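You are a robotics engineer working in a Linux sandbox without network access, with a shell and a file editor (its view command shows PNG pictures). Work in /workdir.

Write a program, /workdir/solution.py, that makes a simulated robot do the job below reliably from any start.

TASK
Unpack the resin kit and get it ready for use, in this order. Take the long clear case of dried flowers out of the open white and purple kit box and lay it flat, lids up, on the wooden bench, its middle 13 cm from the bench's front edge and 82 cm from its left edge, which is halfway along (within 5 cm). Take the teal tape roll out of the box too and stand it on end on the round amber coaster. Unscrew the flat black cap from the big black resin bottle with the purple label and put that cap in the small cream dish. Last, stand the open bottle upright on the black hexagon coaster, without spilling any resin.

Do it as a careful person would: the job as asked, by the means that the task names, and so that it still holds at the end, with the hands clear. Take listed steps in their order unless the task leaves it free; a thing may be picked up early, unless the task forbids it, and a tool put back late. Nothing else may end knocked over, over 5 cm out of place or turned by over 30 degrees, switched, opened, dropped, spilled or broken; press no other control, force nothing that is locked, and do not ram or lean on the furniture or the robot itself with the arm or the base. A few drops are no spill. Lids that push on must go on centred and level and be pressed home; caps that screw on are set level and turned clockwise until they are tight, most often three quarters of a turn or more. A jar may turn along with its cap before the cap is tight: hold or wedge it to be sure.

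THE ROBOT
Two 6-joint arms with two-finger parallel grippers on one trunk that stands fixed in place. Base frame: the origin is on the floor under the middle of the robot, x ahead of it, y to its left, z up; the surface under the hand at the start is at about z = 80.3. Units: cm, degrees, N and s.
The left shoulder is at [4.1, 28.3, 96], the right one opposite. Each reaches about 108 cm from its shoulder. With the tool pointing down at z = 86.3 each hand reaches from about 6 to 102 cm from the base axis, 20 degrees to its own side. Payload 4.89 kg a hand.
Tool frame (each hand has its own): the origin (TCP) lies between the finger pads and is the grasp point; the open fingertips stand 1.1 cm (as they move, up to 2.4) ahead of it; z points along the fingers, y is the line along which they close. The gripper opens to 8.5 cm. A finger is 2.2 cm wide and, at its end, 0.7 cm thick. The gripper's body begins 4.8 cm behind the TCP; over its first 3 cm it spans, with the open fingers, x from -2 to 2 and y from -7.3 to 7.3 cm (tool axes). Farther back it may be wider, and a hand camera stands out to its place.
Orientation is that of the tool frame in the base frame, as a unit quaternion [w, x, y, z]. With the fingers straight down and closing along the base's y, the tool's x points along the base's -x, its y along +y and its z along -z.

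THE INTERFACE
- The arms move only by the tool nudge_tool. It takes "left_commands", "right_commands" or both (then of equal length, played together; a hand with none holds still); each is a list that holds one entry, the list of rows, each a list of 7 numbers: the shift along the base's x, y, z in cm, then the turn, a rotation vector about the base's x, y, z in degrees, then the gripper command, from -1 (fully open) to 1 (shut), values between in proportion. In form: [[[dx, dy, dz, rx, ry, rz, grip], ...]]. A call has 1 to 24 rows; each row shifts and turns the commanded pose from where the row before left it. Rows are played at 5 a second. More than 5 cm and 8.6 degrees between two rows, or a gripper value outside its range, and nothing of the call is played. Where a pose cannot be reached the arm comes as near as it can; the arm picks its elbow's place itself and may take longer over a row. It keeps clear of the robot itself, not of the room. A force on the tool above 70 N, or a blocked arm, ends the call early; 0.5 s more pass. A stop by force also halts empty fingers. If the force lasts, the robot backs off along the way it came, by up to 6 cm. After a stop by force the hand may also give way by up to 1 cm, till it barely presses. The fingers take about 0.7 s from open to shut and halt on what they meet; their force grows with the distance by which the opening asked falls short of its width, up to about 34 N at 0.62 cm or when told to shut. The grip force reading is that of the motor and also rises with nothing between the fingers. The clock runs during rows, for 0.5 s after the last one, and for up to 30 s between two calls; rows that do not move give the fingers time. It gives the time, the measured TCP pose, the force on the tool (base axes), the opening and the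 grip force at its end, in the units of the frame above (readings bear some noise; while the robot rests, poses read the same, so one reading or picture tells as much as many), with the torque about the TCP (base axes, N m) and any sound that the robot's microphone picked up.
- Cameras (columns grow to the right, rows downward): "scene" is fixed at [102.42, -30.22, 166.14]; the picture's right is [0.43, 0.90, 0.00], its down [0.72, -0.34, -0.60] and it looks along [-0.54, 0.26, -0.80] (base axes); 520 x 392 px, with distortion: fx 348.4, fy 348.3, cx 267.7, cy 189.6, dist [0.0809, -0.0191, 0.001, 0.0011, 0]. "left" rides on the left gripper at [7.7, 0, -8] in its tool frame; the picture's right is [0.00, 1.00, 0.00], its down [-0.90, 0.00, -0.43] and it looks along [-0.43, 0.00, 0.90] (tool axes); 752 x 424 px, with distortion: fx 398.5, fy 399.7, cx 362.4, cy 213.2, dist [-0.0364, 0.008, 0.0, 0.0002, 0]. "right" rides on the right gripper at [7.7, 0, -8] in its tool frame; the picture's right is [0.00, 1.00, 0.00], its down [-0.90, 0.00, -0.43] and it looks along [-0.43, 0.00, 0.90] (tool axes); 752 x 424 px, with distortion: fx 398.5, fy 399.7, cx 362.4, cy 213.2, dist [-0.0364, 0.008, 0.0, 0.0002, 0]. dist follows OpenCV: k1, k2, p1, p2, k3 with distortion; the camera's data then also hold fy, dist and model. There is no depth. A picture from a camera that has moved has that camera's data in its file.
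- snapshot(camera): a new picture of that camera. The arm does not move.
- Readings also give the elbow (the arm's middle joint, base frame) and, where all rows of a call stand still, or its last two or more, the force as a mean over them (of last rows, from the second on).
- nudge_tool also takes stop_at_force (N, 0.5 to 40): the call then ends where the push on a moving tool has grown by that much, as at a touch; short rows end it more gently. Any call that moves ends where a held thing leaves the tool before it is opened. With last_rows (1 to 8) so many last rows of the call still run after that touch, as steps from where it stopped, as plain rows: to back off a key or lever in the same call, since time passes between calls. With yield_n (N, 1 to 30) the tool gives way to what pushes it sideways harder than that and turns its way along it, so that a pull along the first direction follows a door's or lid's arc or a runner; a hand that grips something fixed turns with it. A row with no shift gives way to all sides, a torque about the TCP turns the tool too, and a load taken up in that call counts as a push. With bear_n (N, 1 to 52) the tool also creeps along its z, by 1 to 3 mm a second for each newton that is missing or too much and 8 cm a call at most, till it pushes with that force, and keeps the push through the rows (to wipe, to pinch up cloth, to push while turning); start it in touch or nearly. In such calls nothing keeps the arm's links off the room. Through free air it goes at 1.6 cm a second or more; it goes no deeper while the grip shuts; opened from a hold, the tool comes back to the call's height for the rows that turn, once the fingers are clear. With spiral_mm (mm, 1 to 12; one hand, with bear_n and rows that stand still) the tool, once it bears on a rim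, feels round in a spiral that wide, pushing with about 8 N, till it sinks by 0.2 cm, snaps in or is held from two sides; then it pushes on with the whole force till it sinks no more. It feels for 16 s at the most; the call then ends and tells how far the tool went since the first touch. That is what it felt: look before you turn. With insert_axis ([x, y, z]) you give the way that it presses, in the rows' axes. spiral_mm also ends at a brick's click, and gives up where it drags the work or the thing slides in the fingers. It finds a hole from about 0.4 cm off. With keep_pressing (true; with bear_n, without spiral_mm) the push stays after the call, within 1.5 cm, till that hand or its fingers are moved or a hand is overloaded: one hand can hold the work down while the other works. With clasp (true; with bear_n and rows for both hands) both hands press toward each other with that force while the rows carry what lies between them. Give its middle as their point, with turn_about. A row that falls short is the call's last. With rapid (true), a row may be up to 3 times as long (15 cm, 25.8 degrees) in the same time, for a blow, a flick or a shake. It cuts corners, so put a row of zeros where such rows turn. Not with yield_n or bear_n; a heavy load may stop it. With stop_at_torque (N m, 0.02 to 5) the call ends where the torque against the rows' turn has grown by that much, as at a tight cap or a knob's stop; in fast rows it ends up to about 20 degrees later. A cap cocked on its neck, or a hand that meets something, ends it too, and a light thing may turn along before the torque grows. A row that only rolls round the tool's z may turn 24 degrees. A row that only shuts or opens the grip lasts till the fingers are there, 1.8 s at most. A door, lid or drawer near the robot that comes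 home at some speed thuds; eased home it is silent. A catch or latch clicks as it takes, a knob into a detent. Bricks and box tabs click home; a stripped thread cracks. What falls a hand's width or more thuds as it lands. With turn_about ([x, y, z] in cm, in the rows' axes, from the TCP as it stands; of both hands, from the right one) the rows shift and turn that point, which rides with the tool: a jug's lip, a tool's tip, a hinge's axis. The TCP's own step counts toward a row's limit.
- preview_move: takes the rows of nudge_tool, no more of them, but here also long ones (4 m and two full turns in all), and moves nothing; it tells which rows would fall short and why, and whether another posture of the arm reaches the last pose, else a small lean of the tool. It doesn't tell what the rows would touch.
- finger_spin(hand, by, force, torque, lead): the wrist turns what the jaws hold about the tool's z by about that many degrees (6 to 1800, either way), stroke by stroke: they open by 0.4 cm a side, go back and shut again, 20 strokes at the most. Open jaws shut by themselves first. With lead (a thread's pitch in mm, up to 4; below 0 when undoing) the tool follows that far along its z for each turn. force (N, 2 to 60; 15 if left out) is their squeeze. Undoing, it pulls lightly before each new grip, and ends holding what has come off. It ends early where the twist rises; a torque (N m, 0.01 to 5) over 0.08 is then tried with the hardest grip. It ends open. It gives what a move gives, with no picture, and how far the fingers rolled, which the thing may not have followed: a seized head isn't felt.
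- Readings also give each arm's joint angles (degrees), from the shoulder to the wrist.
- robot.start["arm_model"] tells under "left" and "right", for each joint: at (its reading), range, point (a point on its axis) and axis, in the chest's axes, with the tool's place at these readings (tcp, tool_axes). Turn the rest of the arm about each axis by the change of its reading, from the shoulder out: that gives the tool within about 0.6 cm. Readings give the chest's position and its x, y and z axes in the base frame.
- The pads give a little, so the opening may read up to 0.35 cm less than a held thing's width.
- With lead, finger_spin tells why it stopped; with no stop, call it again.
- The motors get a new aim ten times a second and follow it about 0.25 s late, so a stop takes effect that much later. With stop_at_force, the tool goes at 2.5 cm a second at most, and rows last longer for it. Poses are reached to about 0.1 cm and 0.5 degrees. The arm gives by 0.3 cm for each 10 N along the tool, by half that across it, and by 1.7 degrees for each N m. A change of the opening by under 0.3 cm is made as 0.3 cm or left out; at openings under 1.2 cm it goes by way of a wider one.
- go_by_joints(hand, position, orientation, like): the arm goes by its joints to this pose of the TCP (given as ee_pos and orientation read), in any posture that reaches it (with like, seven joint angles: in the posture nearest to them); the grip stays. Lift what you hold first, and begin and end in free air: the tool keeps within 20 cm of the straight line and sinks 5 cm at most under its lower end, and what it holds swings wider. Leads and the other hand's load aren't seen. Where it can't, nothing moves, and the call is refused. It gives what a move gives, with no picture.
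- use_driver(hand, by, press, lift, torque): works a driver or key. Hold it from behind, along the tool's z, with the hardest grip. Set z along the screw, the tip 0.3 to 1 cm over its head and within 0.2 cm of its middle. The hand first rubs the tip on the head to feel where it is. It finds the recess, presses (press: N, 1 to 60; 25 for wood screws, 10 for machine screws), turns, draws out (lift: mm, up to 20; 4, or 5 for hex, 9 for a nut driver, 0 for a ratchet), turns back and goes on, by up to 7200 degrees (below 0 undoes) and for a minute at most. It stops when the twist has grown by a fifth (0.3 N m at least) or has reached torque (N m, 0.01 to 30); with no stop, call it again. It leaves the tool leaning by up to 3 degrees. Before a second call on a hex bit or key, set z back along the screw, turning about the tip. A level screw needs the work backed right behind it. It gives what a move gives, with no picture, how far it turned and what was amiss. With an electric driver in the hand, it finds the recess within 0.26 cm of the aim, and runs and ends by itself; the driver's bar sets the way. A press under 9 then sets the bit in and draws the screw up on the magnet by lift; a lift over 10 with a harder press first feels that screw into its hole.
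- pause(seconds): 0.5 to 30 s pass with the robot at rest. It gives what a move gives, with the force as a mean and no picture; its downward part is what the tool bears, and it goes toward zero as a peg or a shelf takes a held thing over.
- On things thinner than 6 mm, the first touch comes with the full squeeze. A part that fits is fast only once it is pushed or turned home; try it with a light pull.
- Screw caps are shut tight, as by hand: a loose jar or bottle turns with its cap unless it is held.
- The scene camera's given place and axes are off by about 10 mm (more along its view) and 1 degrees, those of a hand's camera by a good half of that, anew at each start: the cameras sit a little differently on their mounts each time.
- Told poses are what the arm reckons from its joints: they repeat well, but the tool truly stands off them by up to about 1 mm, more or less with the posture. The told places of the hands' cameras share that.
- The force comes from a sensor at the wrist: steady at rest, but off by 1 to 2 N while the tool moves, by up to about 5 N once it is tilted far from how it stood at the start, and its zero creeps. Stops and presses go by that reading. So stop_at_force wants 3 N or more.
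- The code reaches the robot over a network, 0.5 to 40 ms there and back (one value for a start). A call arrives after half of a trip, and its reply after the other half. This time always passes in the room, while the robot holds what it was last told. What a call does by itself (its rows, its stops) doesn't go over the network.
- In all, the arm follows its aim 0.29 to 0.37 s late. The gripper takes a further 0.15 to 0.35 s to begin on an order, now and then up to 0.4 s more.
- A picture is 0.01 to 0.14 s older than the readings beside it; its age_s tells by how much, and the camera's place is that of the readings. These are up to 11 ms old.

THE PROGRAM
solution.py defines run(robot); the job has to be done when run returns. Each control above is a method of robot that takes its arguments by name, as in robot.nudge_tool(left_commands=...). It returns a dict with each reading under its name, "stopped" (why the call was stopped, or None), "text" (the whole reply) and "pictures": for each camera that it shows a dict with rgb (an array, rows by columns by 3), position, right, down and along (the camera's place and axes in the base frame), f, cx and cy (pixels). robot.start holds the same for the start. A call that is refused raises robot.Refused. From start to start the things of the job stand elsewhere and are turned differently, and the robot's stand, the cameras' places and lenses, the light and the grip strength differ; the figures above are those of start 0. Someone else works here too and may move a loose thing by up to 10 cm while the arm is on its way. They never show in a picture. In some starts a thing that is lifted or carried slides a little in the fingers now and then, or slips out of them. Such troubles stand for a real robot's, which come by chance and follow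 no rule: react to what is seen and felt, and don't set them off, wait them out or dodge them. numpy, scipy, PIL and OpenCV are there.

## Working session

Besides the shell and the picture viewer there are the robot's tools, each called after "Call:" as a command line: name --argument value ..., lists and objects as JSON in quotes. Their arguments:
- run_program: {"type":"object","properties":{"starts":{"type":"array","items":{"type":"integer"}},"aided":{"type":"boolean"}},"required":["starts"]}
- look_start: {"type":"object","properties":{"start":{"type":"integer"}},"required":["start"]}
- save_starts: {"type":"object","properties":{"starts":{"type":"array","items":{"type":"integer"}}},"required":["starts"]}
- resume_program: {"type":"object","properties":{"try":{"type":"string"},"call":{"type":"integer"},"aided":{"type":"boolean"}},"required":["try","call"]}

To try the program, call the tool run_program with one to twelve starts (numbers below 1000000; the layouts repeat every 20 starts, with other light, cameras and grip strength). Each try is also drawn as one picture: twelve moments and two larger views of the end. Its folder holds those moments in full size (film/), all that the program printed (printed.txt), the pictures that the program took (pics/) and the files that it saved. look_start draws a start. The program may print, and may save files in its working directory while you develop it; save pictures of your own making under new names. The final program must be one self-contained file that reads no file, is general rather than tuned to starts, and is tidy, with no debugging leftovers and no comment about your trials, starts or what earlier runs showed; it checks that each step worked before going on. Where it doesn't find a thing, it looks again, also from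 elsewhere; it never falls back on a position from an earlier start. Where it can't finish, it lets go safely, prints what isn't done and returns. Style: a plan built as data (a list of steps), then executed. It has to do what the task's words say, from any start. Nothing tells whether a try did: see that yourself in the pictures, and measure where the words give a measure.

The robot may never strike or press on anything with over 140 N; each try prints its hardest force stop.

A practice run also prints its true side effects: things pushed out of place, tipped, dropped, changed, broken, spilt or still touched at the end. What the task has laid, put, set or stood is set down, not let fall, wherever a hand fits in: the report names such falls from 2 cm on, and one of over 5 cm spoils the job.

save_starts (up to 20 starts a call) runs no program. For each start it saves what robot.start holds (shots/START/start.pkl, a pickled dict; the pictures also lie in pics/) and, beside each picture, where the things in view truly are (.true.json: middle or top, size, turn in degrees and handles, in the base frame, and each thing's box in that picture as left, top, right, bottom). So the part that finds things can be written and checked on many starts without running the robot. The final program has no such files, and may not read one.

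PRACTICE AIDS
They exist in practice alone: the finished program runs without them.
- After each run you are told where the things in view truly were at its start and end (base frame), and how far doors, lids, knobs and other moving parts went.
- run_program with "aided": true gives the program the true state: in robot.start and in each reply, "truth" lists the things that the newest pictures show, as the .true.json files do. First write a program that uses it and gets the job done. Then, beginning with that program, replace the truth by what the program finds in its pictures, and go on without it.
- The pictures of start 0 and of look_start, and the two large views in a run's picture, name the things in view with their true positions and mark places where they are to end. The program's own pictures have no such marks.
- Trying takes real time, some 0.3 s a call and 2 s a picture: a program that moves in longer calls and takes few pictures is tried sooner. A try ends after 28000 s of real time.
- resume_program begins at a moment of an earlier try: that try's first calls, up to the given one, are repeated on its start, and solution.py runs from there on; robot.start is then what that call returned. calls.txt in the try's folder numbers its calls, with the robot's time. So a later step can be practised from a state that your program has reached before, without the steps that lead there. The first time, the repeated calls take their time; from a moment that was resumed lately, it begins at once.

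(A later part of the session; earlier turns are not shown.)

```bash
cd /workdir; cat p1_geom.py p2_find.py
```

```text
"""Unpack the resin kit: lay out the flower case and the tape roll, open the resin bottle and stand it on its coaster.

Lengths are in cm, angles in degrees and positions in the robot's base frame.
"""
from dataclasses import dataclass
from itertools import combinations
from typing import Callable

import cv2
import numpy as np
from scipy.ndimage import label, uniform_filter1d
from scipy.optimize import least_squares, minimize
from scipy.sparse import coo_matrix
from scipy.sparse.csgraph import dijkstra
from scipy.spatial.transform import Rotation

UP = np.array([0.0, 0.0, 1.0])
TOOL_DOWN = np.diag([-1.0, 1.0, -1.0])
CAMERA_AT = np.array([7.7, 0.0, -8.0])
CAMERA_LEAN = 25.5
FULL_OPENING = 8.5
BENCH_Z = 80.0
SAFE_Z = 97.0


class Setback(Exception):
    """Something did not go as planned; the step may be tried again."""


# ---------------------------------------------------------------- geometry

def turn(axis, degrees):
    """Rotation matrix about the base's x, y or z axis."""
    c, s = np.cos(np.radians(degrees)), np.sin(np.radians(degrees))
    return np.array({"x": [[1, 0, 0], [0, c, -s], [0, s, c]],
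                     "y": [[c, 0, s], [0, 1, 0], [-s, 0, c]],
                     "z": [[c, -s, 0], [s, c, 0], [0, 0, 1]]}[axis])


def pointing_down(yaw=0.0, pitch=0.0):
    """Tool axes with the camera looking towards yaw; a negative pitch swings the fingers that way too."""
    return turn("z", yaw) @ turn("y", pitch) @ TOOL_DOWN


def heading(yaw):
    return turn("z", yaw)[:, 0]


def bearing(vector):
    return float(np.degrees(np.arctan2(vector[1], vector[0])))


def nearest_angle(angle, to, period=180.0):
    return (angle - to + period / 2) % period - period / 2 + to


def at_height(point, z):
    return np.array([point[0], point[1], z], float)


def gap(a, b):
    """Horizontal distance."""
    return float(np.hypot(a[0] - b[0], a[1] - b[1]))


def fingertip_lead(opening):
    """How far the fingertips stand ahead of the TCP: they swing forward on 5.7 cm links as they close."""
    return 5.715 * np.sqrt(1 - (opening / 11.43 - 0.096) ** 2) - 3.255


def ring(a, b, z, n=24):
    t = np.linspace(0, 2 * np.pi, n, endpoint=False)
    return np.stack([a * np.cos(t), b * np.sin(t), np.full(n, float(z))], 1)


def rectangle(x_from, x_to, y_from, y_to):
    return np.array([(x_from, y_from, 0), (x_to, y_from, 0), (x_to, y_to, 0), (x_from, y_to, 0)], float)


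def placed(points, pose):
    """Points of a thing's own frame in the base frame; a pose is x, y, the height of the foot, and yaw."""
    return points @ turn("z", pose[3]).T + pose[:3]


def lengths_along(path):
    return np.r_[0, np.cumsum(np.linalg.norm(np.diff(path, axis=0), axis=1))]


def resample(path, count):
    """So many evenly spaced points along a path, its start left out."""
    lengths = lengths_along(path)
    return np.stack([np.interp(np.linspace(0, lengths[-1], count + 1)[1:], lengths, c) for c in path.T], 1)


def sample(image, pixels):
    """Bilinear samples of an image at an (n, 2) array of pixels."""
    px = np.asarray(pixels, np.float32)
    return cv2.remap(image, px[None, :, 0], px[None, :, 1], cv2.INTER_LINEAR)[0]


@dataclass(frozen=True)
class Grid:
    """A horizontal raster: rows run along x, columns along y."""
    corner: tuple
    shape: tuple
    cell: float

    @staticmethod
    def around(centre, half_x, half_y, cell):
        shape = (2 * int(half_x / cell) + 1, 2 * int(half_y / cell) + 1)
        return Grid((centre[0] - shape[0] // 2 * cell, centre[1] - shape[1] // 2 * cell), shape, cell)

    @property
    def centre(self):
        return self.place(self.shape[0] // 2, self.shape[1] // 2)

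    def place(self, row, column, z=0.0):
        x, y = self.corner[0] + row * self.cell, self.corner[1] + column * self.cell
        return np.stack([x, y, np.full(np.shape(x), float(z))], -1)

    def index(self, points):
        """Rows and columns of the cells nearest to the points."""
        cells = np.rint((np.asarray(points)[..., :2] - self.corner) / self.cell).astype(int)
        cells = np.clip(cells, 0, np.array(self.shape) - 1)
        return cells[..., 0], cells[..., 1]

    def points(self, z=0.0):
        return self.place(*np.indices(self.shape), z)

    def covered(self, points):
        """The mask of the cells under the points' convex hull."""
        rows, columns = self.index(points)
        hull = cv2.convexHull(np.c_[columns, rows].astype(np.int32))
        return cv2.fillConvexPoly(np.zeros(self.shape, np.uint8), hull, 1) > 0


# ---------------------------------------------------------------- pictures

class Shot:
    """A hand camera's picture with its geometry and the mask of what the fingers leave visible."""

    def __init__(self, picture, opening, mount=np.zeros(6), wood=None):
        self.rgb = np.ascontiguousarray(picture["rgb"])
        self.wood, self._tones = wood, {}
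        self.focal = np.array([picture["f"], picture.get("fy", picture["f"])], float)
        self.centre = np.array([picture["cx"], picture["cy"]], float)
        self.dist = np.array(picture.get("dist", np.zeros(5)), float)
        self.told_position = np.array(picture["position"], float)
        axes = np.array([picture["right"], picture["down"], picture["along"]], float).T
        self.told_axes = Rotation.from_matrix(axes).as_matrix()
        self.set_mount(mount)
        self.clear = self._clear_of_fingers(opening, mount)

    def set_mount(self, mount):
        """Correct the told pose by the mount's shift and turn, both in the camera's own axes."""
        self.position = self.told_position + self.told_axes @ mount[:3]
        self.axes = self.told_axes @ Rotation.from_rotvec(mount[3:], degrees=True).as_matrix()

    def _clear_of_fingers(self, opening, mount):
        tool_axes = self.told_axes @ np.array([[0, 1, 0], [-0.903, 0, -0.43], [-0.43, 0, 0.903]])
        tip, inner = fingertip_lead(opening), opening / 2
        pad = [(x, inner + y, tip + z) for x in (-1.2, 1.2) for y in (-0.1, 0.9) for z in (0.1, -5.0)]
        link = [(x, inner + y, tip + z) for x in (-1.5, 1.7) for y, z in ((0, -3.4), (2.4, -2.6), (5, -6.5), (-1, -6.5))]
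        clear = np.ones(self.rgb.shape[:2], np.uint8)
        for side in (1, -1):
            for part in (pad, link):
                points = self.told_position + (np.array(part) * [1, side, 1] - CAMERA_AT) @ tool_axes.T
                cv2.fillConvexPoly(clear, cv2.convexHull(self.project(points).astype(np.int32)), 0)
        margin = 9 if np.any(mount) else 51
        clear[[0, -1]] = clear[:, [0, -1]] = 1
        clear = cv2.erode(clear, np.ones((margin, margin), np.uint8))
        clear[[0, -1]] = clear[:, [0, -1]] = 0
        return clear.astype(np.float32)

    def hide(self, points):
        """Leave out the part of the picture that these points span."""
        hull = cv2.convexHull(self.project(points).astype(np.int32))
        cv2.fillConvexPoly(self.clear, hull, 0)
        cv2.polylines(self.clear, [hull], True, 0, 12)

    def log_colour(self):
        return np.log(cv2.GaussianBlur(self.rgb.astype(np.float32), (0, 0), 0.7) + 10)

    def tone(self, looks, sift=None):
        """A map of how much each pixel has a colour, judged by lightness, warmth and greenness against the wood."""
        if looks not in self._tones:
            r, g, b = cv2.split(self.log_colour() - self.wood)
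            tone = looks((r + g + b) / 3, r - b, g - (r + b) / 2).astype(np.float32)
            distance = (self.position[2] - BENCH_Z - 2) / max(-self.axes[2, 2], 0.5)
            self._tones[looks] = sift(tone, self.focal[0] / max(distance, 8)) if sift else tone
        return self._tones[looks]

    def faces(self, point):
        """Whether the point lies in the picture or near its border."""
        x, y, z = (point - self.position) @ self.axes
        return abs(x) < 1.2 * z and abs(y) < 0.9 * z

    def project(self, points):
        local = (np.asarray(points, float) - self.position) @ self.axes
        flat = np.clip(local[..., :2] / np.maximum(local[..., 2:], 0.5), -2.0, 2.0)
        x, y = flat[..., 0], flat[..., 1]
        k1, k2, p1, p2, k3 = self.dist
        r2 = np.minimum(x * x + y * y, 2.0)
        radial = 1 + r2 * (k1 + r2 * (k2 + r2 * k3))
        bent = np.stack([x * radial + 2 * p1 * x * y + p2 * (r2 + 2 * x * x),
                         y * radial + 2 * p2 * x * y + p1 * (r2 + 2 * y * y)], -1)
        return bent * self.focal + self.centre

    def local_rays(self, pixels):
        """Unit rays through the pixels, in the camera's own axes."""
        bent = (np.asarray(pixels, float).reshape(-1, 1, 2) - self.centre) / self.focal
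        rays = np.c_[cv2.undistortPoints(bent, np.eye(3), self.dist)[:, 0], np.ones(len(bent))]
        return rays / np.linalg.norm(rays, axis=1, keepdims=True)

    def plan_view(self, image, grid, z):
        """The image laid onto the level plane at z, and where that is valid."""
        px = self.project(grid.points(z)).astype(np.float32)
        valid = cv2.remap(self.clear, px[..., 0], px[..., 1], cv2.INTER_LINEAR) > 0.99
        return cv2.remap(image, px[..., 0], px[..., 1], cv2.INTER_LINEAR), valid


def closest_approach(origin_a, ray_a, origin_b, ray_b):
    """For pairs of rays: the signed distance by which they miss each other, and the point between them."""
    normal = np.cross(ray_a, ray_b)
    size = np.linalg.norm(normal, axis=1) + 1e-9
    between = origin_b - origin_a
    reach = np.sum(np.cross(between, ray_b) * normal, 1) / size ** 2
    miss = np.sum(between * normal, 1) / size
    return miss, origin_a + reach[:, None] * ray_a + (miss / size / 2)[:, None] * normal


def calibrate(shots):
    """The correction of the camera's mount that makes rays to the same detail meet, or None if too few do."""
    sift = cv2.SIFT_create(nfeatures=2500, contrastThreshold=0.015)
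    features = []
    for shot in shots:
        grey = cv2.cvtColor(shot.rgb, cv2.COLOR_RGB2GRAY)
        keys, descriptors = sift.detectAndCompute(grey, shot.clear.astype(np.uint8))
        if len(keys) > 10:
            features.append((shot, shot.local_rays([k.pt for k in keys]), descriptors))
    pairs = []
    for (a, rays_a, marks_a), (b, rays_b, marks_b) in combinations(features, 2):
        found = [(m.queryIdx, m.trainIdx) for m, n in cv2.BFMatcher().knnMatch(marks_a, marks_b, k=2)
                 if m.distance < 0.75 * n.distance]
        if found:
            i, j = np.array(found).T
            pairs.append((a, rays_a[i], b, rays_b[j]))
    if not pairs:
        return None

    def meet(mount):
        for shot in shots:
            shot.set_mount(mount)
        met = [closest_approach(a.position, rays_a @ a.axes.T, b.position, rays_b @ b.axes.T)
               for a, rays_a, b, rays_b in pairs]
        return np.concatenate([m[0] for m in met]), np.concatenate([m[1] for m in met])

    mount = np.zeros(6)
    for tolerance in (2.5, 0.6, 0.2):
        miss, points = meet(mount)
        keep = (np.abs(miss) < tolerance) & (np.abs(points[:, 2] - BENCH_Z - 5) < 9)
        if keep.sum() < 40:
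            return None
        mount = least_squares(lambda m: np.r_[meet(m)[0][keep], 0.05 * m], mount,
                              loss="cauchy", f_scale=tolerance / 4).x
    return mount


# ---------------------------------------------------------------- finding things

def ramp(value, zero, one):
    return np.clip((value - zero) / (one - zero), 0.0, 1.0)


def blur(image, sigma):
    return cv2.GaussianBlur(image.astype(np.float32), (0, 0), sigma)


def looks_amber(light, warmth, green):
    return ramp(warmth, 0.05, 0.5)


def looks_slate(light, warmth, green):
    return (ramp(warmth, -0.1, -0.45) + ramp(light, 0.0, -1.4)) / 2 * ramp(light, 0.3, 0.0)


def looks_cream(light, warmth, green):
    return ramp(warmth, -0.03, -0.3) * ramp(light, -0.6, 0.2)


def looks_teal(light, warmth, green):
    return ramp(2 * green - warmth, 0.55, 1.1) * ramp(green, 0.0, 0.08)


def looks_black(light, warmth, green):
    return ramp(light, -0.1, -1.7)


def looks_flowery(light, warmth, green):
    return (np.abs(green) + 0.5 * np.maximum(np.abs(warmth + 0.22) - 0.25, 0)) * ramp(light, -1.0, -0.4)


def looks_wooden(light, warmth, green):
    return ramp(np.abs(warmth), 0.3, 0.15) * ramp(np.abs(green), 0.12, 0.06) * ramp(light, -0.9, -0.6)


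def looks_like_mat(light, warmth, green):
    return ramp(np.abs(warmth + 0.43), 0.25, 0.15) * ramp(np.abs(green), 0.1, 0.05) * ramp(light, 0.25, 0.0)


def small_spots(tone, pixels_per_cm):
    spots = cv2.morphologyEx(blur(tone, 0.1 * pixels_per_cm), cv2.MORPH_TOPHAT, np.ones((int(2 * pixels_per_cm) | 1,) * 2))
    return blur(np.sqrt(ramp(spots, 0.01, 0.2)), 0.15 * pixels_per_cm)


def unlined(tone, pixels_per_cm):
    """Tone down what is crossed by lines, as the cutting mat is."""
    disc = cv2.getStructuringElement(cv2.MORPH_ELLIPSE, (int(3.2 * pixels_per_cm) | 1,) * 2)
    return (tone + cv2.morphologyEx(tone, cv2.MORPH_OPEN, disc)) / 2


class Shape:
    """A thing that is known by its colour and by the outline of its convex parts."""

    def __init__(self, name, looks, parts, level, footprint, sure, period=0, glossy_below=0.0, sift=None):
        self.name, self.looks, self.parts, self.level, self.period = name, looks, parts, level, period
        self.sure, self.sift = sure, sift
        self.body = np.concatenate(parts)
        self.height = float(self.body[:, 2].max())
        self.tops = [part[part[:, 2] >= glossy_below] for part in parts]
        self.radius = float(np.linalg.norm(footprint[:, :2], axis=1).max())
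        outward = footprint / np.linalg.norm(footprint, axis=1, keepdims=True)
        self.inner, self.outer = footprint - 0.5 * outward, footprint + 0.7 * outward

    def probes(self, pose, shot, reach):
        """Pairs of pixels just inside and just outside the outline.

        Seen steeply, glossy walls mirror their surroundings, so then only the top counts.
        """
        sight = pose[:3] + self.level * UP - shot.position
        parts = self.tops if np.hypot(*sight[:2]) < 0.55 * abs(sight[2]) else self.parts
        hulls = [cv2.convexHull(shot.project(placed(part, pose)).astype(np.float32))[:, 0] for part in parts]
        step = max(2.0, reach * shot.focal[0] / np.linalg.norm(sight))
        inner, outer = [], []
        for hull in hulls:
            sides = np.roll(hull, -1, 0) - hull
            lengths = np.linalg.norm(sides, axis=1) + 1e-9
            ends = np.cumsum(lengths)
            at = np.arange(0.5, 120 if hull is hulls[0] else 40)
            at *= ends[-1] / len(at)
            k = np.searchsorted(ends, at)
            along = sides[k] / lengths[k, None]
            points = hull[k] + along * (at - ends[k] + lengths[k])[:, None]
            keep = np.ones(len(points), bool)
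            for other in hulls:
                if other is not hull:
                    edge, offset = np.roll(other, -1, 0) - other, points[:, None] - other
                    keep &= (edge[:, 0] * offset[..., 1] < edge[:, 1] * offset[..., 0]).any(1)
            normals = along[keep, ::-1] * [1, -1]
            for distance in (step / 2, step):
                inner.append(points[keep] - distance * normals)
                outer.append(points[keep] + distance * normals)
        return np.concatenate(inner), np.concatenate(outer)

    def rivals(self, pose):
        """The pose, and others that a fit may mistake for it."""
        return [pose + [0, 0, 0, yaw] for yaw in ((0, -30, 30, 90) if self.period == 180 else (0,))]

    def contrast(self, inner, outer):
        return np.tanh(6 * (inner - outer))

    def likeness(self, shot):
        return shot.tone(self.looks, self.sift)


class FlowerCase(Shape):
    """The clear case shows best by its two rows of six flowers, each ringed by colourless walls."""

    def __init__(self):
        plan = rectangle(-6.5, 6.5, -2.65, 2.65)
        super().__init__("flower case", looks_flowery, [np.r_[plan, plan + 1.1 * UP]], 0.4, plan, 0.45, 180,
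                         sift=small_spots)
        flowers = np.array([(2.13 * (i - 2.5), side, 0) for i in range(6) for side in (-1.42, 1.42)])
        around = ring(1.065, 1.2, 0, 8)
        self.inner = (flowers[:, None] + 0.25 * around).reshape(-1, 3)
        self.outer = (flowers[:, None] + around).reshape(-1, 3)

    def probes(self, pose, shot, reach):
        return [shot.project(placed(points + self.level * UP, pose)) for points in (self.inner, self.outer)]

    def rivals(self, pose):
        return [np.r_[placed(np.array([2.13 * shift, 0, 0]), pose), pose[3]] for shift in (0, -1, 1, -2, 2)]

    def contrast(self, inner, outer):
        walls = np.sort(outer.reshape(12, -1), axis=1)[:, -3:].mean(1)
        return np.repeat(np.tanh(4 * (inner.reshape(12, -1).mean(1) - walls)), len(inner) // 12)


def stack(*rings):
    return np.concatenate([ring(*r) for r in rings])


def lying(radius, length):
    """A cylinder on its side, its axis along x."""
    return (stack((radius, radius, -length / 2), (radius, radius, length / 2)) @ turn("y", 90)) + radius * UP


CASE = FlowerCase()
TAPE = Shape("tape roll", looks_teal, [stack((2.22, 2.22, 0), (2.22, 2.22, 4.75))], 3.5, ring(2.4, 2.4, 0), 0.42)
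AMBER = Shape("amber coaster", looks_amber, [stack((4.3, 4.3, 0), (4.3, 4.3, 0.6))], 0.5, ring(4.3, 4.3, 0), 0.4)
HEXAGON = Shape("hexagon coaster", looks_slate, [stack((4.8, 4.8, 0, 6), (4.8, 4.8, 0.6, 6))],
                0.5, ring(4.4, 4.4, 0), 0.53, period=60, sift=unlined)
DISH = Shape("cream dish", looks_cream, [stack((2.0, 2.0, 0), (3.6, 3.6, 1.9, 48))], 1.9, ring(3.6, 3.6, 0), 0.66)
BOTTLE_BODY = stack((3.85, 1.8, 0), (3.92, 1.85, 0.4), (3.92, 1.85, 8.35), (3.68, 1.8, 9.15), (2.9, 1.53, 9.45),
                    (1.4, 1.3, 9.8))
BOTTLE = Shape("resin bottle", looks_black, [BOTTLE_BODY, stack((1.25, 1.25, 10), (1.25, 1.25, 12.1))],
               8.0, ring(4.2, 2.4, 0), 0.55, period=180, glossy_below=6.0)
OPEN_BOTTLE = Shape("open bottle", looks_black, [BOTTLE_BODY, stack((1.05, 1.05, 10), (1.05, 1.05, 11.3))],
                    8.0, ring(4.2, 2.4, 0), 0.55, period=180, glossy_below=6.0)
CAP = Shape("cap", looks_black, [stack((1.3, 1.3, 0), (1.3, 1.3, 2.1))], 1.8, ring(1.4, 1.4, 0), 0.5, glossy_below=2.0)


def agreement(shape, pose, shots, reach=0.0):
    """From 0 to 1: how much of the shape's outline the pictures show at this pose."""
    total = weight = 0.0
    for shot in shots:
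        if not shot.faces(pose[:3] + shape.level * UP):
            continue
        pixels = np.concatenate(shape.probes(pose, shot, reach))
        inner, outer = sample(shape.likeness(shot), pixels).reshape(2, -1)
        visible = sample(shot.clear, pixels).reshape(2, -1).min(0)
        total += np.mean(shape.contrast(inner, outer) * visible)
        weight += visible.mean()
    return total / max(weight + 0.1, 0.6)


def refine(shape, pose, shots, reaches, free_height):
    free = [0, 1] + [2] * free_height + [3] * bool(shape.period)
    pose = np.array(pose, float)
    for reach in reaches:
        unit = np.diag([1, 1, 1, 15])[free] * reach
        best = minimize(lambda move: -agreement(shape, pose + move @ unit, shots, reach), np.zeros(len(free)),
                        method="Nelder-Mead", options={"initial_simplex": np.eye(len(free) + 1, len(free), -1),
                                                       "xatol": 0.08, "fatol": 0.01, "maxfev": 150})
        pose = pose + best.x @ unit
    return -best.fun, pose


def candidates(shape, shots, grid, foot, count):
    """The places where the shape's plan fits the pictures best."""
    views = [shot.plan_view(shape.likeness(shot), grid, foot + shape.level) for shot in shots]
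    plan = sum(view * valid for view, valid in views) / np.maximum(sum(valid for _, valid in views), 1)
    plan = cv2.GaussianBlur(plan.astype(np.float32), (0, 0), 0.8)
    stencil = Grid.around((0, 0), shape.radius + 1.5, shape.radius + 1.5, grid.cell)
    yaws = np.arange(0, max(shape.period, 1), 6 if shape is CASE else 15)
    fits = []
    for yaw in yaws:
        kernel = np.zeros(stencil.shape, np.float32)
        np.add.at(kernel, stencil.index(placed(shape.inner, [0, 0, 0, yaw])), 1)
        np.add.at(kernel, stencil.index(placed(shape.outer, [0, 0, 0, yaw])), -1)
        fits.append(cv2.filter2D(plan, -1, kernel))
    best, turned = np.max(fits, 0), yaws[np.argmax(fits, 0)]
    rows, columns = np.nonzero((best == cv2.dilate(best, np.ones((7, 7)))) & (best > 0))
    order = np.argsort(-best[rows, columns])[:count]
    return [np.r_[grid.place(r, c, foot), turned[r, c]] for r, c in zip(rows[order], columns[order])]


def locate(shape, shots, grid, feet, allowed=lambda pose: True):
    """The best (agreement, pose) of a shape within the grid; given several heights, the height is fitted too."""
    free_height = len(feet) > 1

    def best_of(seeds, reaches, count):
        fits = [refine(shape, pose, shots, reaches, free_height) for pose in seeds]
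        fits = [fit for fit in fits if min(feet) - 1 < fit[1][2] < max(feet) + 1.5 and allowed(fit[1])]
        return sorted(fits, key=lambda fit: -fit[0])[:count]

    seeds = [pose for foot in feet for pose in candidates(shape, shots, grid, foot, 10) if allowed(pose)]
    seeds.sort(key=lambda pose: -agreement(shape, pose, shots, 1.0))
    seeds = [pose for _, pose in best_of(seeds[:8], (1.0, 0.4), 2)]
    fits = best_of([rival for pose in seeds for rival in shape.rivals(pose)], (0.8, 0.35, 0.12), 1)
    return fits[0] if fits else (0.0, None)


def bench_corner(shots):
    """The pose of the bench's front left corner, its yaw pointing across the top, or None if it is not in view.

    Laid onto the plane of the top, two pictures agree on the bench and differ on the floor beyond it.
    """
    grid = Grid.around((35, 15), 30, 95, 0.25)
    views = [shot.plan_view(shot.log_colour().mean(2), grid, BENCH_Z) for shot in shots]
    details = [(blur(view, 1) - blur(view, 3), blur(valid, 4) > 0.98) for view, valid in views]
    votes = np.zeros(grid.shape)
    for (a, valid_a), (b, valid_b) in combinations(details, 2):
        match = 2 * blur(a * b, 2) / (blur(a * a + b * b, 2) + 1e-9)
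        votes += np.clip(match - 0.65, -0.3, 0.3) * (valid_a & valid_b)
    points, weights = grid.points()[votes != 0], votes[votes != 0]
    bins = np.arange(-100, 130, 0.25)
    best = (0.0, None)
    for yaw in np.arange(-15, 15.1, 0.5):
        local = points @ turn("z", yaw)
        tally = np.histogram2d(local[:, 0], local[:, 1], (bins, bins), weights=weights)[0]
        within = tally[::-1].cumsum(0)[::-1].cumsum(1)
        i, j = np.unravel_index(within.argmax(), within.shape)
        floor_seen = min(-tally[:i].sum(), -tally[:, j + 1:].sum()) > 50
        if floor_seen and within[i, j] > best[0]:
            best = within[i, j], np.r_[turn("z", yaw) @ [bins[i], bins[j + 1], BENCH_Z], yaw]
    if best[1] is None:
        return None
    corner = best[1]
    for across, along, turns in (([1, 0, 0], [0, -140, 0], np.arange(-1.5, 1.6, 0.25)), ([0, -1, 0], [25, 0, 0], [0])):
        line, across = np.linspace(0, 1, 200)[:, None] * along, np.array(across, float)

        def step_at(pose):
            inside, outside = (grid.index(placed(line + side * across, pose)) for side in (0.35, -0.35))
            return abs(sum(np.sum((view[inside] - view[outside]) * valid[inside] * valid[outside]) for view, valid in views))

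        corner = max((np.r_[placed(shift * across, corner), corner[3] + yaw]
                      for shift in np.arange(-3, 3, 0.125) for yaw in turns), key=step_at)
    return corner
```

```bash
cd /workdir; cat p3_map.py p4_hand.py
```

```text
# ---------------------------------------------------------------- the bench from above

class BenchMap:
    """Where the bench is bare wood, bare cutting mat or cluttered, and the ways across it."""

    LOW_CLUTTER, TALL_CLUTTER = 2.0, 7.0

    def __init__(self, shots, corner, loose_things):
        grid = self.grid = Grid.around((62, -5), 42, 85, 0.5)

        def share(looks):
            views = [shot.plan_view(blur(shot.tone(looks), 1.5), grid, BENCH_Z) for shot in shots]
            seen = np.maximum(sum(valid for _, valid in views), 1)
            return (sum(view * valid for view, valid in views) / seen).astype(np.float32)

        def patches(mask, least_area):
            labels, _ = label(mask)
            return mask & (np.bincount(labels.ravel())[labels] * grid.cell ** 2 > least_area)

        vacant = np.zeros(grid.shape, bool)
        for shape, pose in loose_things.items():
            vacant |= grid.covered(placed(shape.outer, pose))
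            for shot in shots:
                shot.hide(placed(shape.body, pose))
        wood, mat = share(looks_wooden), share(looks_like_mat)
        self.wood, self.mat = patches(wood > 0.5, 100), patches(cv2.medianBlur(mat, 3) > 0.5, 100)
        bare = cv2.medianBlur(mat + wood * (blur(self.wood, 1) > 0.1), 3) > 0.55
        bare = ~patches(~bare & (blur(vacant, 1) < 0.1), 3)
        bulky = cv2.morphologyEx(np.uint8(~bare), cv2.MORPH_OPEN, np.ones((13, 13))) > 0
        self.clutter = np.where(blur(bulky, 2) > 0.1, self.TALL_CLUTTER, self.LOW_CLUTTER) * ~bare
        local = (grid.points(BENCH_Z) - corner[:3]) @ turn("z", corner[3])
        self.margin = np.minimum(local[..., 0], -local[..., 1])
        self.clutter[self.margin < 1] = 0

    def floor(self, point):
        return BENCH_Z + 0.3 * self.mat[self.grid.index(point)]

    def heights(self, things):
        """How high the clutter and the things, given as clouds of points, stand above the bench."""
        heights = self.clutter.copy()
        for points in things:
            heights = np.maximum(heights, self.grid.covered(points) * (points[:, 2].max() - BENCH_Z))
        return heights

    def swept(self, values, footprint):
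        """For each place, the greatest value under the footprint if it stood there."""
        reach = np.abs(footprint[:, :2]).max() + 1
        kernel = Grid.around((0, 0), reach, reach, self.grid.cell).covered(footprint)
        return cv2.dilate(values.astype(np.float32), np.uint8(kernel))

    def room(self, blocked):
        """The distance to the nearest blocked place; within one, minus the distance to get out."""
        outside, inside = (cv2.distanceTransform(np.uint8(mask), cv2.DIST_L2, 5) for mask in (~blocked, blocked))
        return (outside - inside) * self.grid.cell

    def ways_from(self, start, blocked):
        """The cost of the way from the start to each cell, keeping clear of things and edges, and its last step."""
        room = np.minimum(self.room(blocked), self.margin - 6)
        cost = (1 + 3 * np.exp(-np.maximum(room, 0) / 1.5) + 4 * np.maximum(-room, 0)).ravel()
        cells = np.arange(cost.size).reshape(self.grid.shape)
        links = [(cells[:-1], cells[1:], 1.0), (cells[:, :-1], cells[:, 1:], 1.0),
                 (cells[:-1, :-1], cells[1:, 1:], 1.41), (cells[:-1, 1:], cells[1:, :-1], 1.41)]
        a, b, length = (np.concatenate([np.broadcast_to(link[k], link[0].shape).ravel() for link in links])
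                        for k in range(3))
        graph = coo_matrix((length * self.grid.cell * (cost[a] + cost[b]) / 2, (a, b)), (cost.size, cost.size))
        costs, previous = dijkstra(graph, False, cells[self.grid.index(start)], return_predecessors=True)
        return costs.reshape(self.grid.shape), previous

    def route(self, start, goal, blocked):
        """A smooth path of points on z = 0 from the start to the goal."""
        _, previous = self.ways_from(goal, blocked)
        cells = [np.ravel_multi_index(self.grid.index(start), self.grid.shape)]
        while previous[cells[-1]] >= 0:
            cells.append(previous[cells[-1]])
        path = uniform_filter1d(self.grid.place(*np.unravel_index(cells, self.grid.shape)), 7, axis=0, mode="nearest")
        return np.vstack([at_height(start, 0), path[1:-1], at_height(goal, 0)])


# ---------------------------------------------------------------- the hands

@dataclass(frozen=True)
class Grasp:
    """How a thing is taken from above and carried."""
    width: float
    opening: float
    height: float  # of the TCP over the thing's foot
    travel: float  # of the thing's foot over what lies below; for a light thing, more than it can slide in the fingers
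    weight: float = 0.0  # in N, if enough to be felt


GRASPS = {
    CASE: Grasp(5.3, 7.2, 0.25 + fingertip_lead(5.3), 2.0),
    TAPE: Grasp(4.5, 7.0, 3.6, 3.8),
    BOTTLE: Grasp(3.76, 7.0, 8.3, 1.7, 2.5),
    OPEN_BOTTLE: Grasp(3.76, 7.0, 8.3, 1.7, 2.5),
    CAP: Grasp(2.75, 4.6, 0.3 + fingertip_lead(2.8), 2.3),
}


class Hand:
    """One arm with its gripper and camera. Its tool always has the axes pointing_down(yaw, pitch)."""

    def __init__(self, robot, side, readings):
        self.robot, self.side, self.readings = robot, side, readings
        self.outward = 1 if side == "left" else -1
        self.shoulder = np.array([4.1, 28.3 * self.outward])
        self.grip, self.yaw = -1.0, 0.0
        self.mount, self.wood = np.zeros(6), None
        self.holding, self.steadying, self.unladen = None, False, np.zeros(3)

    @property
    def position(self):
        return np.array(self.readings[self.side + "_ee_pos"], float)

    @property
    def axes(self):
        return Rotation.from_quat(np.roll(self.readings[self.side + "_orientation"], -1)).as_matrix()

    @property
    def angles(self):
        """The measured yaw and pitch."""
        yaw = nearest_angle(bearing(self.axes[:, 1]) - 90, self.yaw, 360)
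        fingers = self.axes[:, 2]
        return np.array([yaw, np.degrees(np.arctan2(-fingers @ heading(yaw), -fingers[2]))])

    @property
    def opening(self):
        return float(self.readings[self.side + "_width"])

    @property
    def force(self):
        return np.array(self.readings.get(self.side + "_mean force", self.readings[self.side + "_wrist_force"]), float)

    @property
    def load_pose(self):
        """Where the held thing is, if it has not slid."""
        return np.r_[self.position - GRASPS[self.holding].height * UP, self.yaw]

    def play(self, rows, **options):
        """Play rows of shifts and turns; tells whether they ran to their end."""
        rows = [[*map(float, row), self.grip] for row in rows]
        for first in range(0, len(rows), 24):
            reply = self.robot.nudge_tool(**{self.side + "_commands": [rows[first:first + 24]]}, **options)
            self.readings.update(reply)
            if self.holding and self.grip == 1 and abs(self.opening - GRASPS[self.holding].width) > 0.7:
                raise Setback(f"the {self.holding.name} is not between the fingers")
            if reply["stopped"]:
                return False
        return True

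    def move(self, path, yaw=None, pitch=None, step=4.0, rest=0, **options):
        """Go to a point or along several, turning evenly on the way, and stand still for so many rows."""
        path, start = np.vstack([self.position, path]), self.angles
        change = np.array([start[0] if yaw is None else yaw, start[1] if pitch is None else pitch]) - start
        askew = Rotation.from_matrix(self.axes @ pointing_down(*start).T).as_rotvec(degrees=True)
        count = int(max(lengths_along(path)[-1] / step, (np.linalg.norm(change) + np.linalg.norm(askew)) / 8)) + 1
        axes = [Rotation.from_rotvec((1 - share) * askew, degrees=True)
                * Rotation.from_matrix(pointing_down(*(start + share * change))) for share in np.linspace(0, 1, count + 1)]
        shifts = np.diff(np.vstack([path[0], resample(path, count)]), axis=0)
        turns = [(b * a.inv()).as_rotvec(degrees=True) for a, b in zip(axes, axes[1:])]
        self.yaw = start[0] + change[0]
        return self.play(np.vstack([np.c_[shifts, turns], np.zeros((rest, 6))]), **options)

    def reach(self, point, yaw=None, pitch=None):
        """Go to a point in free air, and make sure of having got there."""
        for _ in range(3):
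            self.move(point, yaw, pitch, step=3)
            if np.linalg.norm(self.position - point) < 0.25:
                return
        raise Setback(f"the {self.side} hand cannot reach")

    def feel_way(self, point):
        """Go slowly to a point, giving up at a touch."""
        if not self.move(point, step=0.7, rest=3, stop_at_force=4):
            raise Setback(f"something is in the way of the {self.side} hand")
        self.unladen = self.force

    def jaws(self, opening):
        grip = float(np.clip(1 - 2 * opening / FULL_OPENING, -1, 1))
        if grip != self.grip:
            self.grip = grip
            self.play(np.zeros((3, 6)))

    def rise(self):
        if self.position[2] < SAFE_Z - 0.5:
            self.move(at_height(self.position, SAFE_Z), step=2.5)

    def park(self):
        self.let_go()
        home = np.array([40, 56 * self.outward, 112])
        if np.linalg.norm(self.position - home) > 3:
            self.move(home, 0, 0)

    def picture(self):
        return self.robot.snapshot(camera=self.side)["pictures"][self.side]

    def look(self):
        """A picture from where the hand is, with what it holds left out."""
        shot = Shot(self.picture(), self.opening, self.mount, self.wood)
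        if self.holding:
            for slide in (0, 1.5):
                shot.hide(placed(self.holding.body * 1.08 - slide * UP, self.load_pose))
        return shot

    def face(self, target, distance, yaw, lean):
        """Point the camera at the target from that distance, lean degrees off straight down."""
        self.rise()
        self.jaws(FULL_OPENING)
        pitch = CAMERA_LEAN - lean
        sight = np.sin(np.radians(lean)) * heading(yaw) - np.cos(np.radians(lean)) * UP
        position = np.asarray(target[:3], float) - distance * sight - pointing_down(yaw, pitch) @ CAMERA_AT
        self.move(at_height(position, max(position[2], SAFE_Z)), yaw, pitch, rest=2)

    def shut_on(self, shape):
        self.holding = shape
        self.jaws(0)

    def touch_down(self):
        """Lower the hand until it, or what it holds, rests on something."""
        self.move(at_height(self.position, BENCH_Z + 1.5), step=0.25, stop_at_force=4)

    def bears_load(self):
        return self.unladen[2] - self.force[2] > GRASPS[self.holding].weight / 2

    def take_up(self):
        """Feel the held bottle stand, grip it anew if it has slid down, and lift it just clear."""
        grasp = GRASPS[self.holding]
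        for _ in range(5):
            self.touch_down()
            if self.load_pose[2] > BENCH_Z + 0.8:
                self.jaws(grasp.width + 0.6)
                self.feel_way(at_height(self.position, BENCH_Z + 0.2 + grasp.height))
                self.jaws(0)
            self.move(self.position + grasp.travel * UP, step=0.6, rest=3)
            if self.bears_load():
                return
        raise Setback(f"the {self.holding.name} keeps sliding down")

    def let_go(self):
        """Set down whatever is between the fingers, ease the grip so that it settles, and draw back clear of it."""
        shape, self.holding = self.holding, None
        if shape:
            self.play(np.zeros((3, 6)))
        if self.steadying:
            self.steadying = False
            self.touch_down()
            self.jaws(GRASPS[BOTTLE].opening)
            self.move(self.position - 14 * self.axes[:, 2], step=2)
        elif shape and self.opening > 0.5:
            self.touch_down()
            self.jaws(self.opening + 0.55)
            if shape is not CAP:
                self.jaws(GRASPS[shape].opening)
        self.rise()
```

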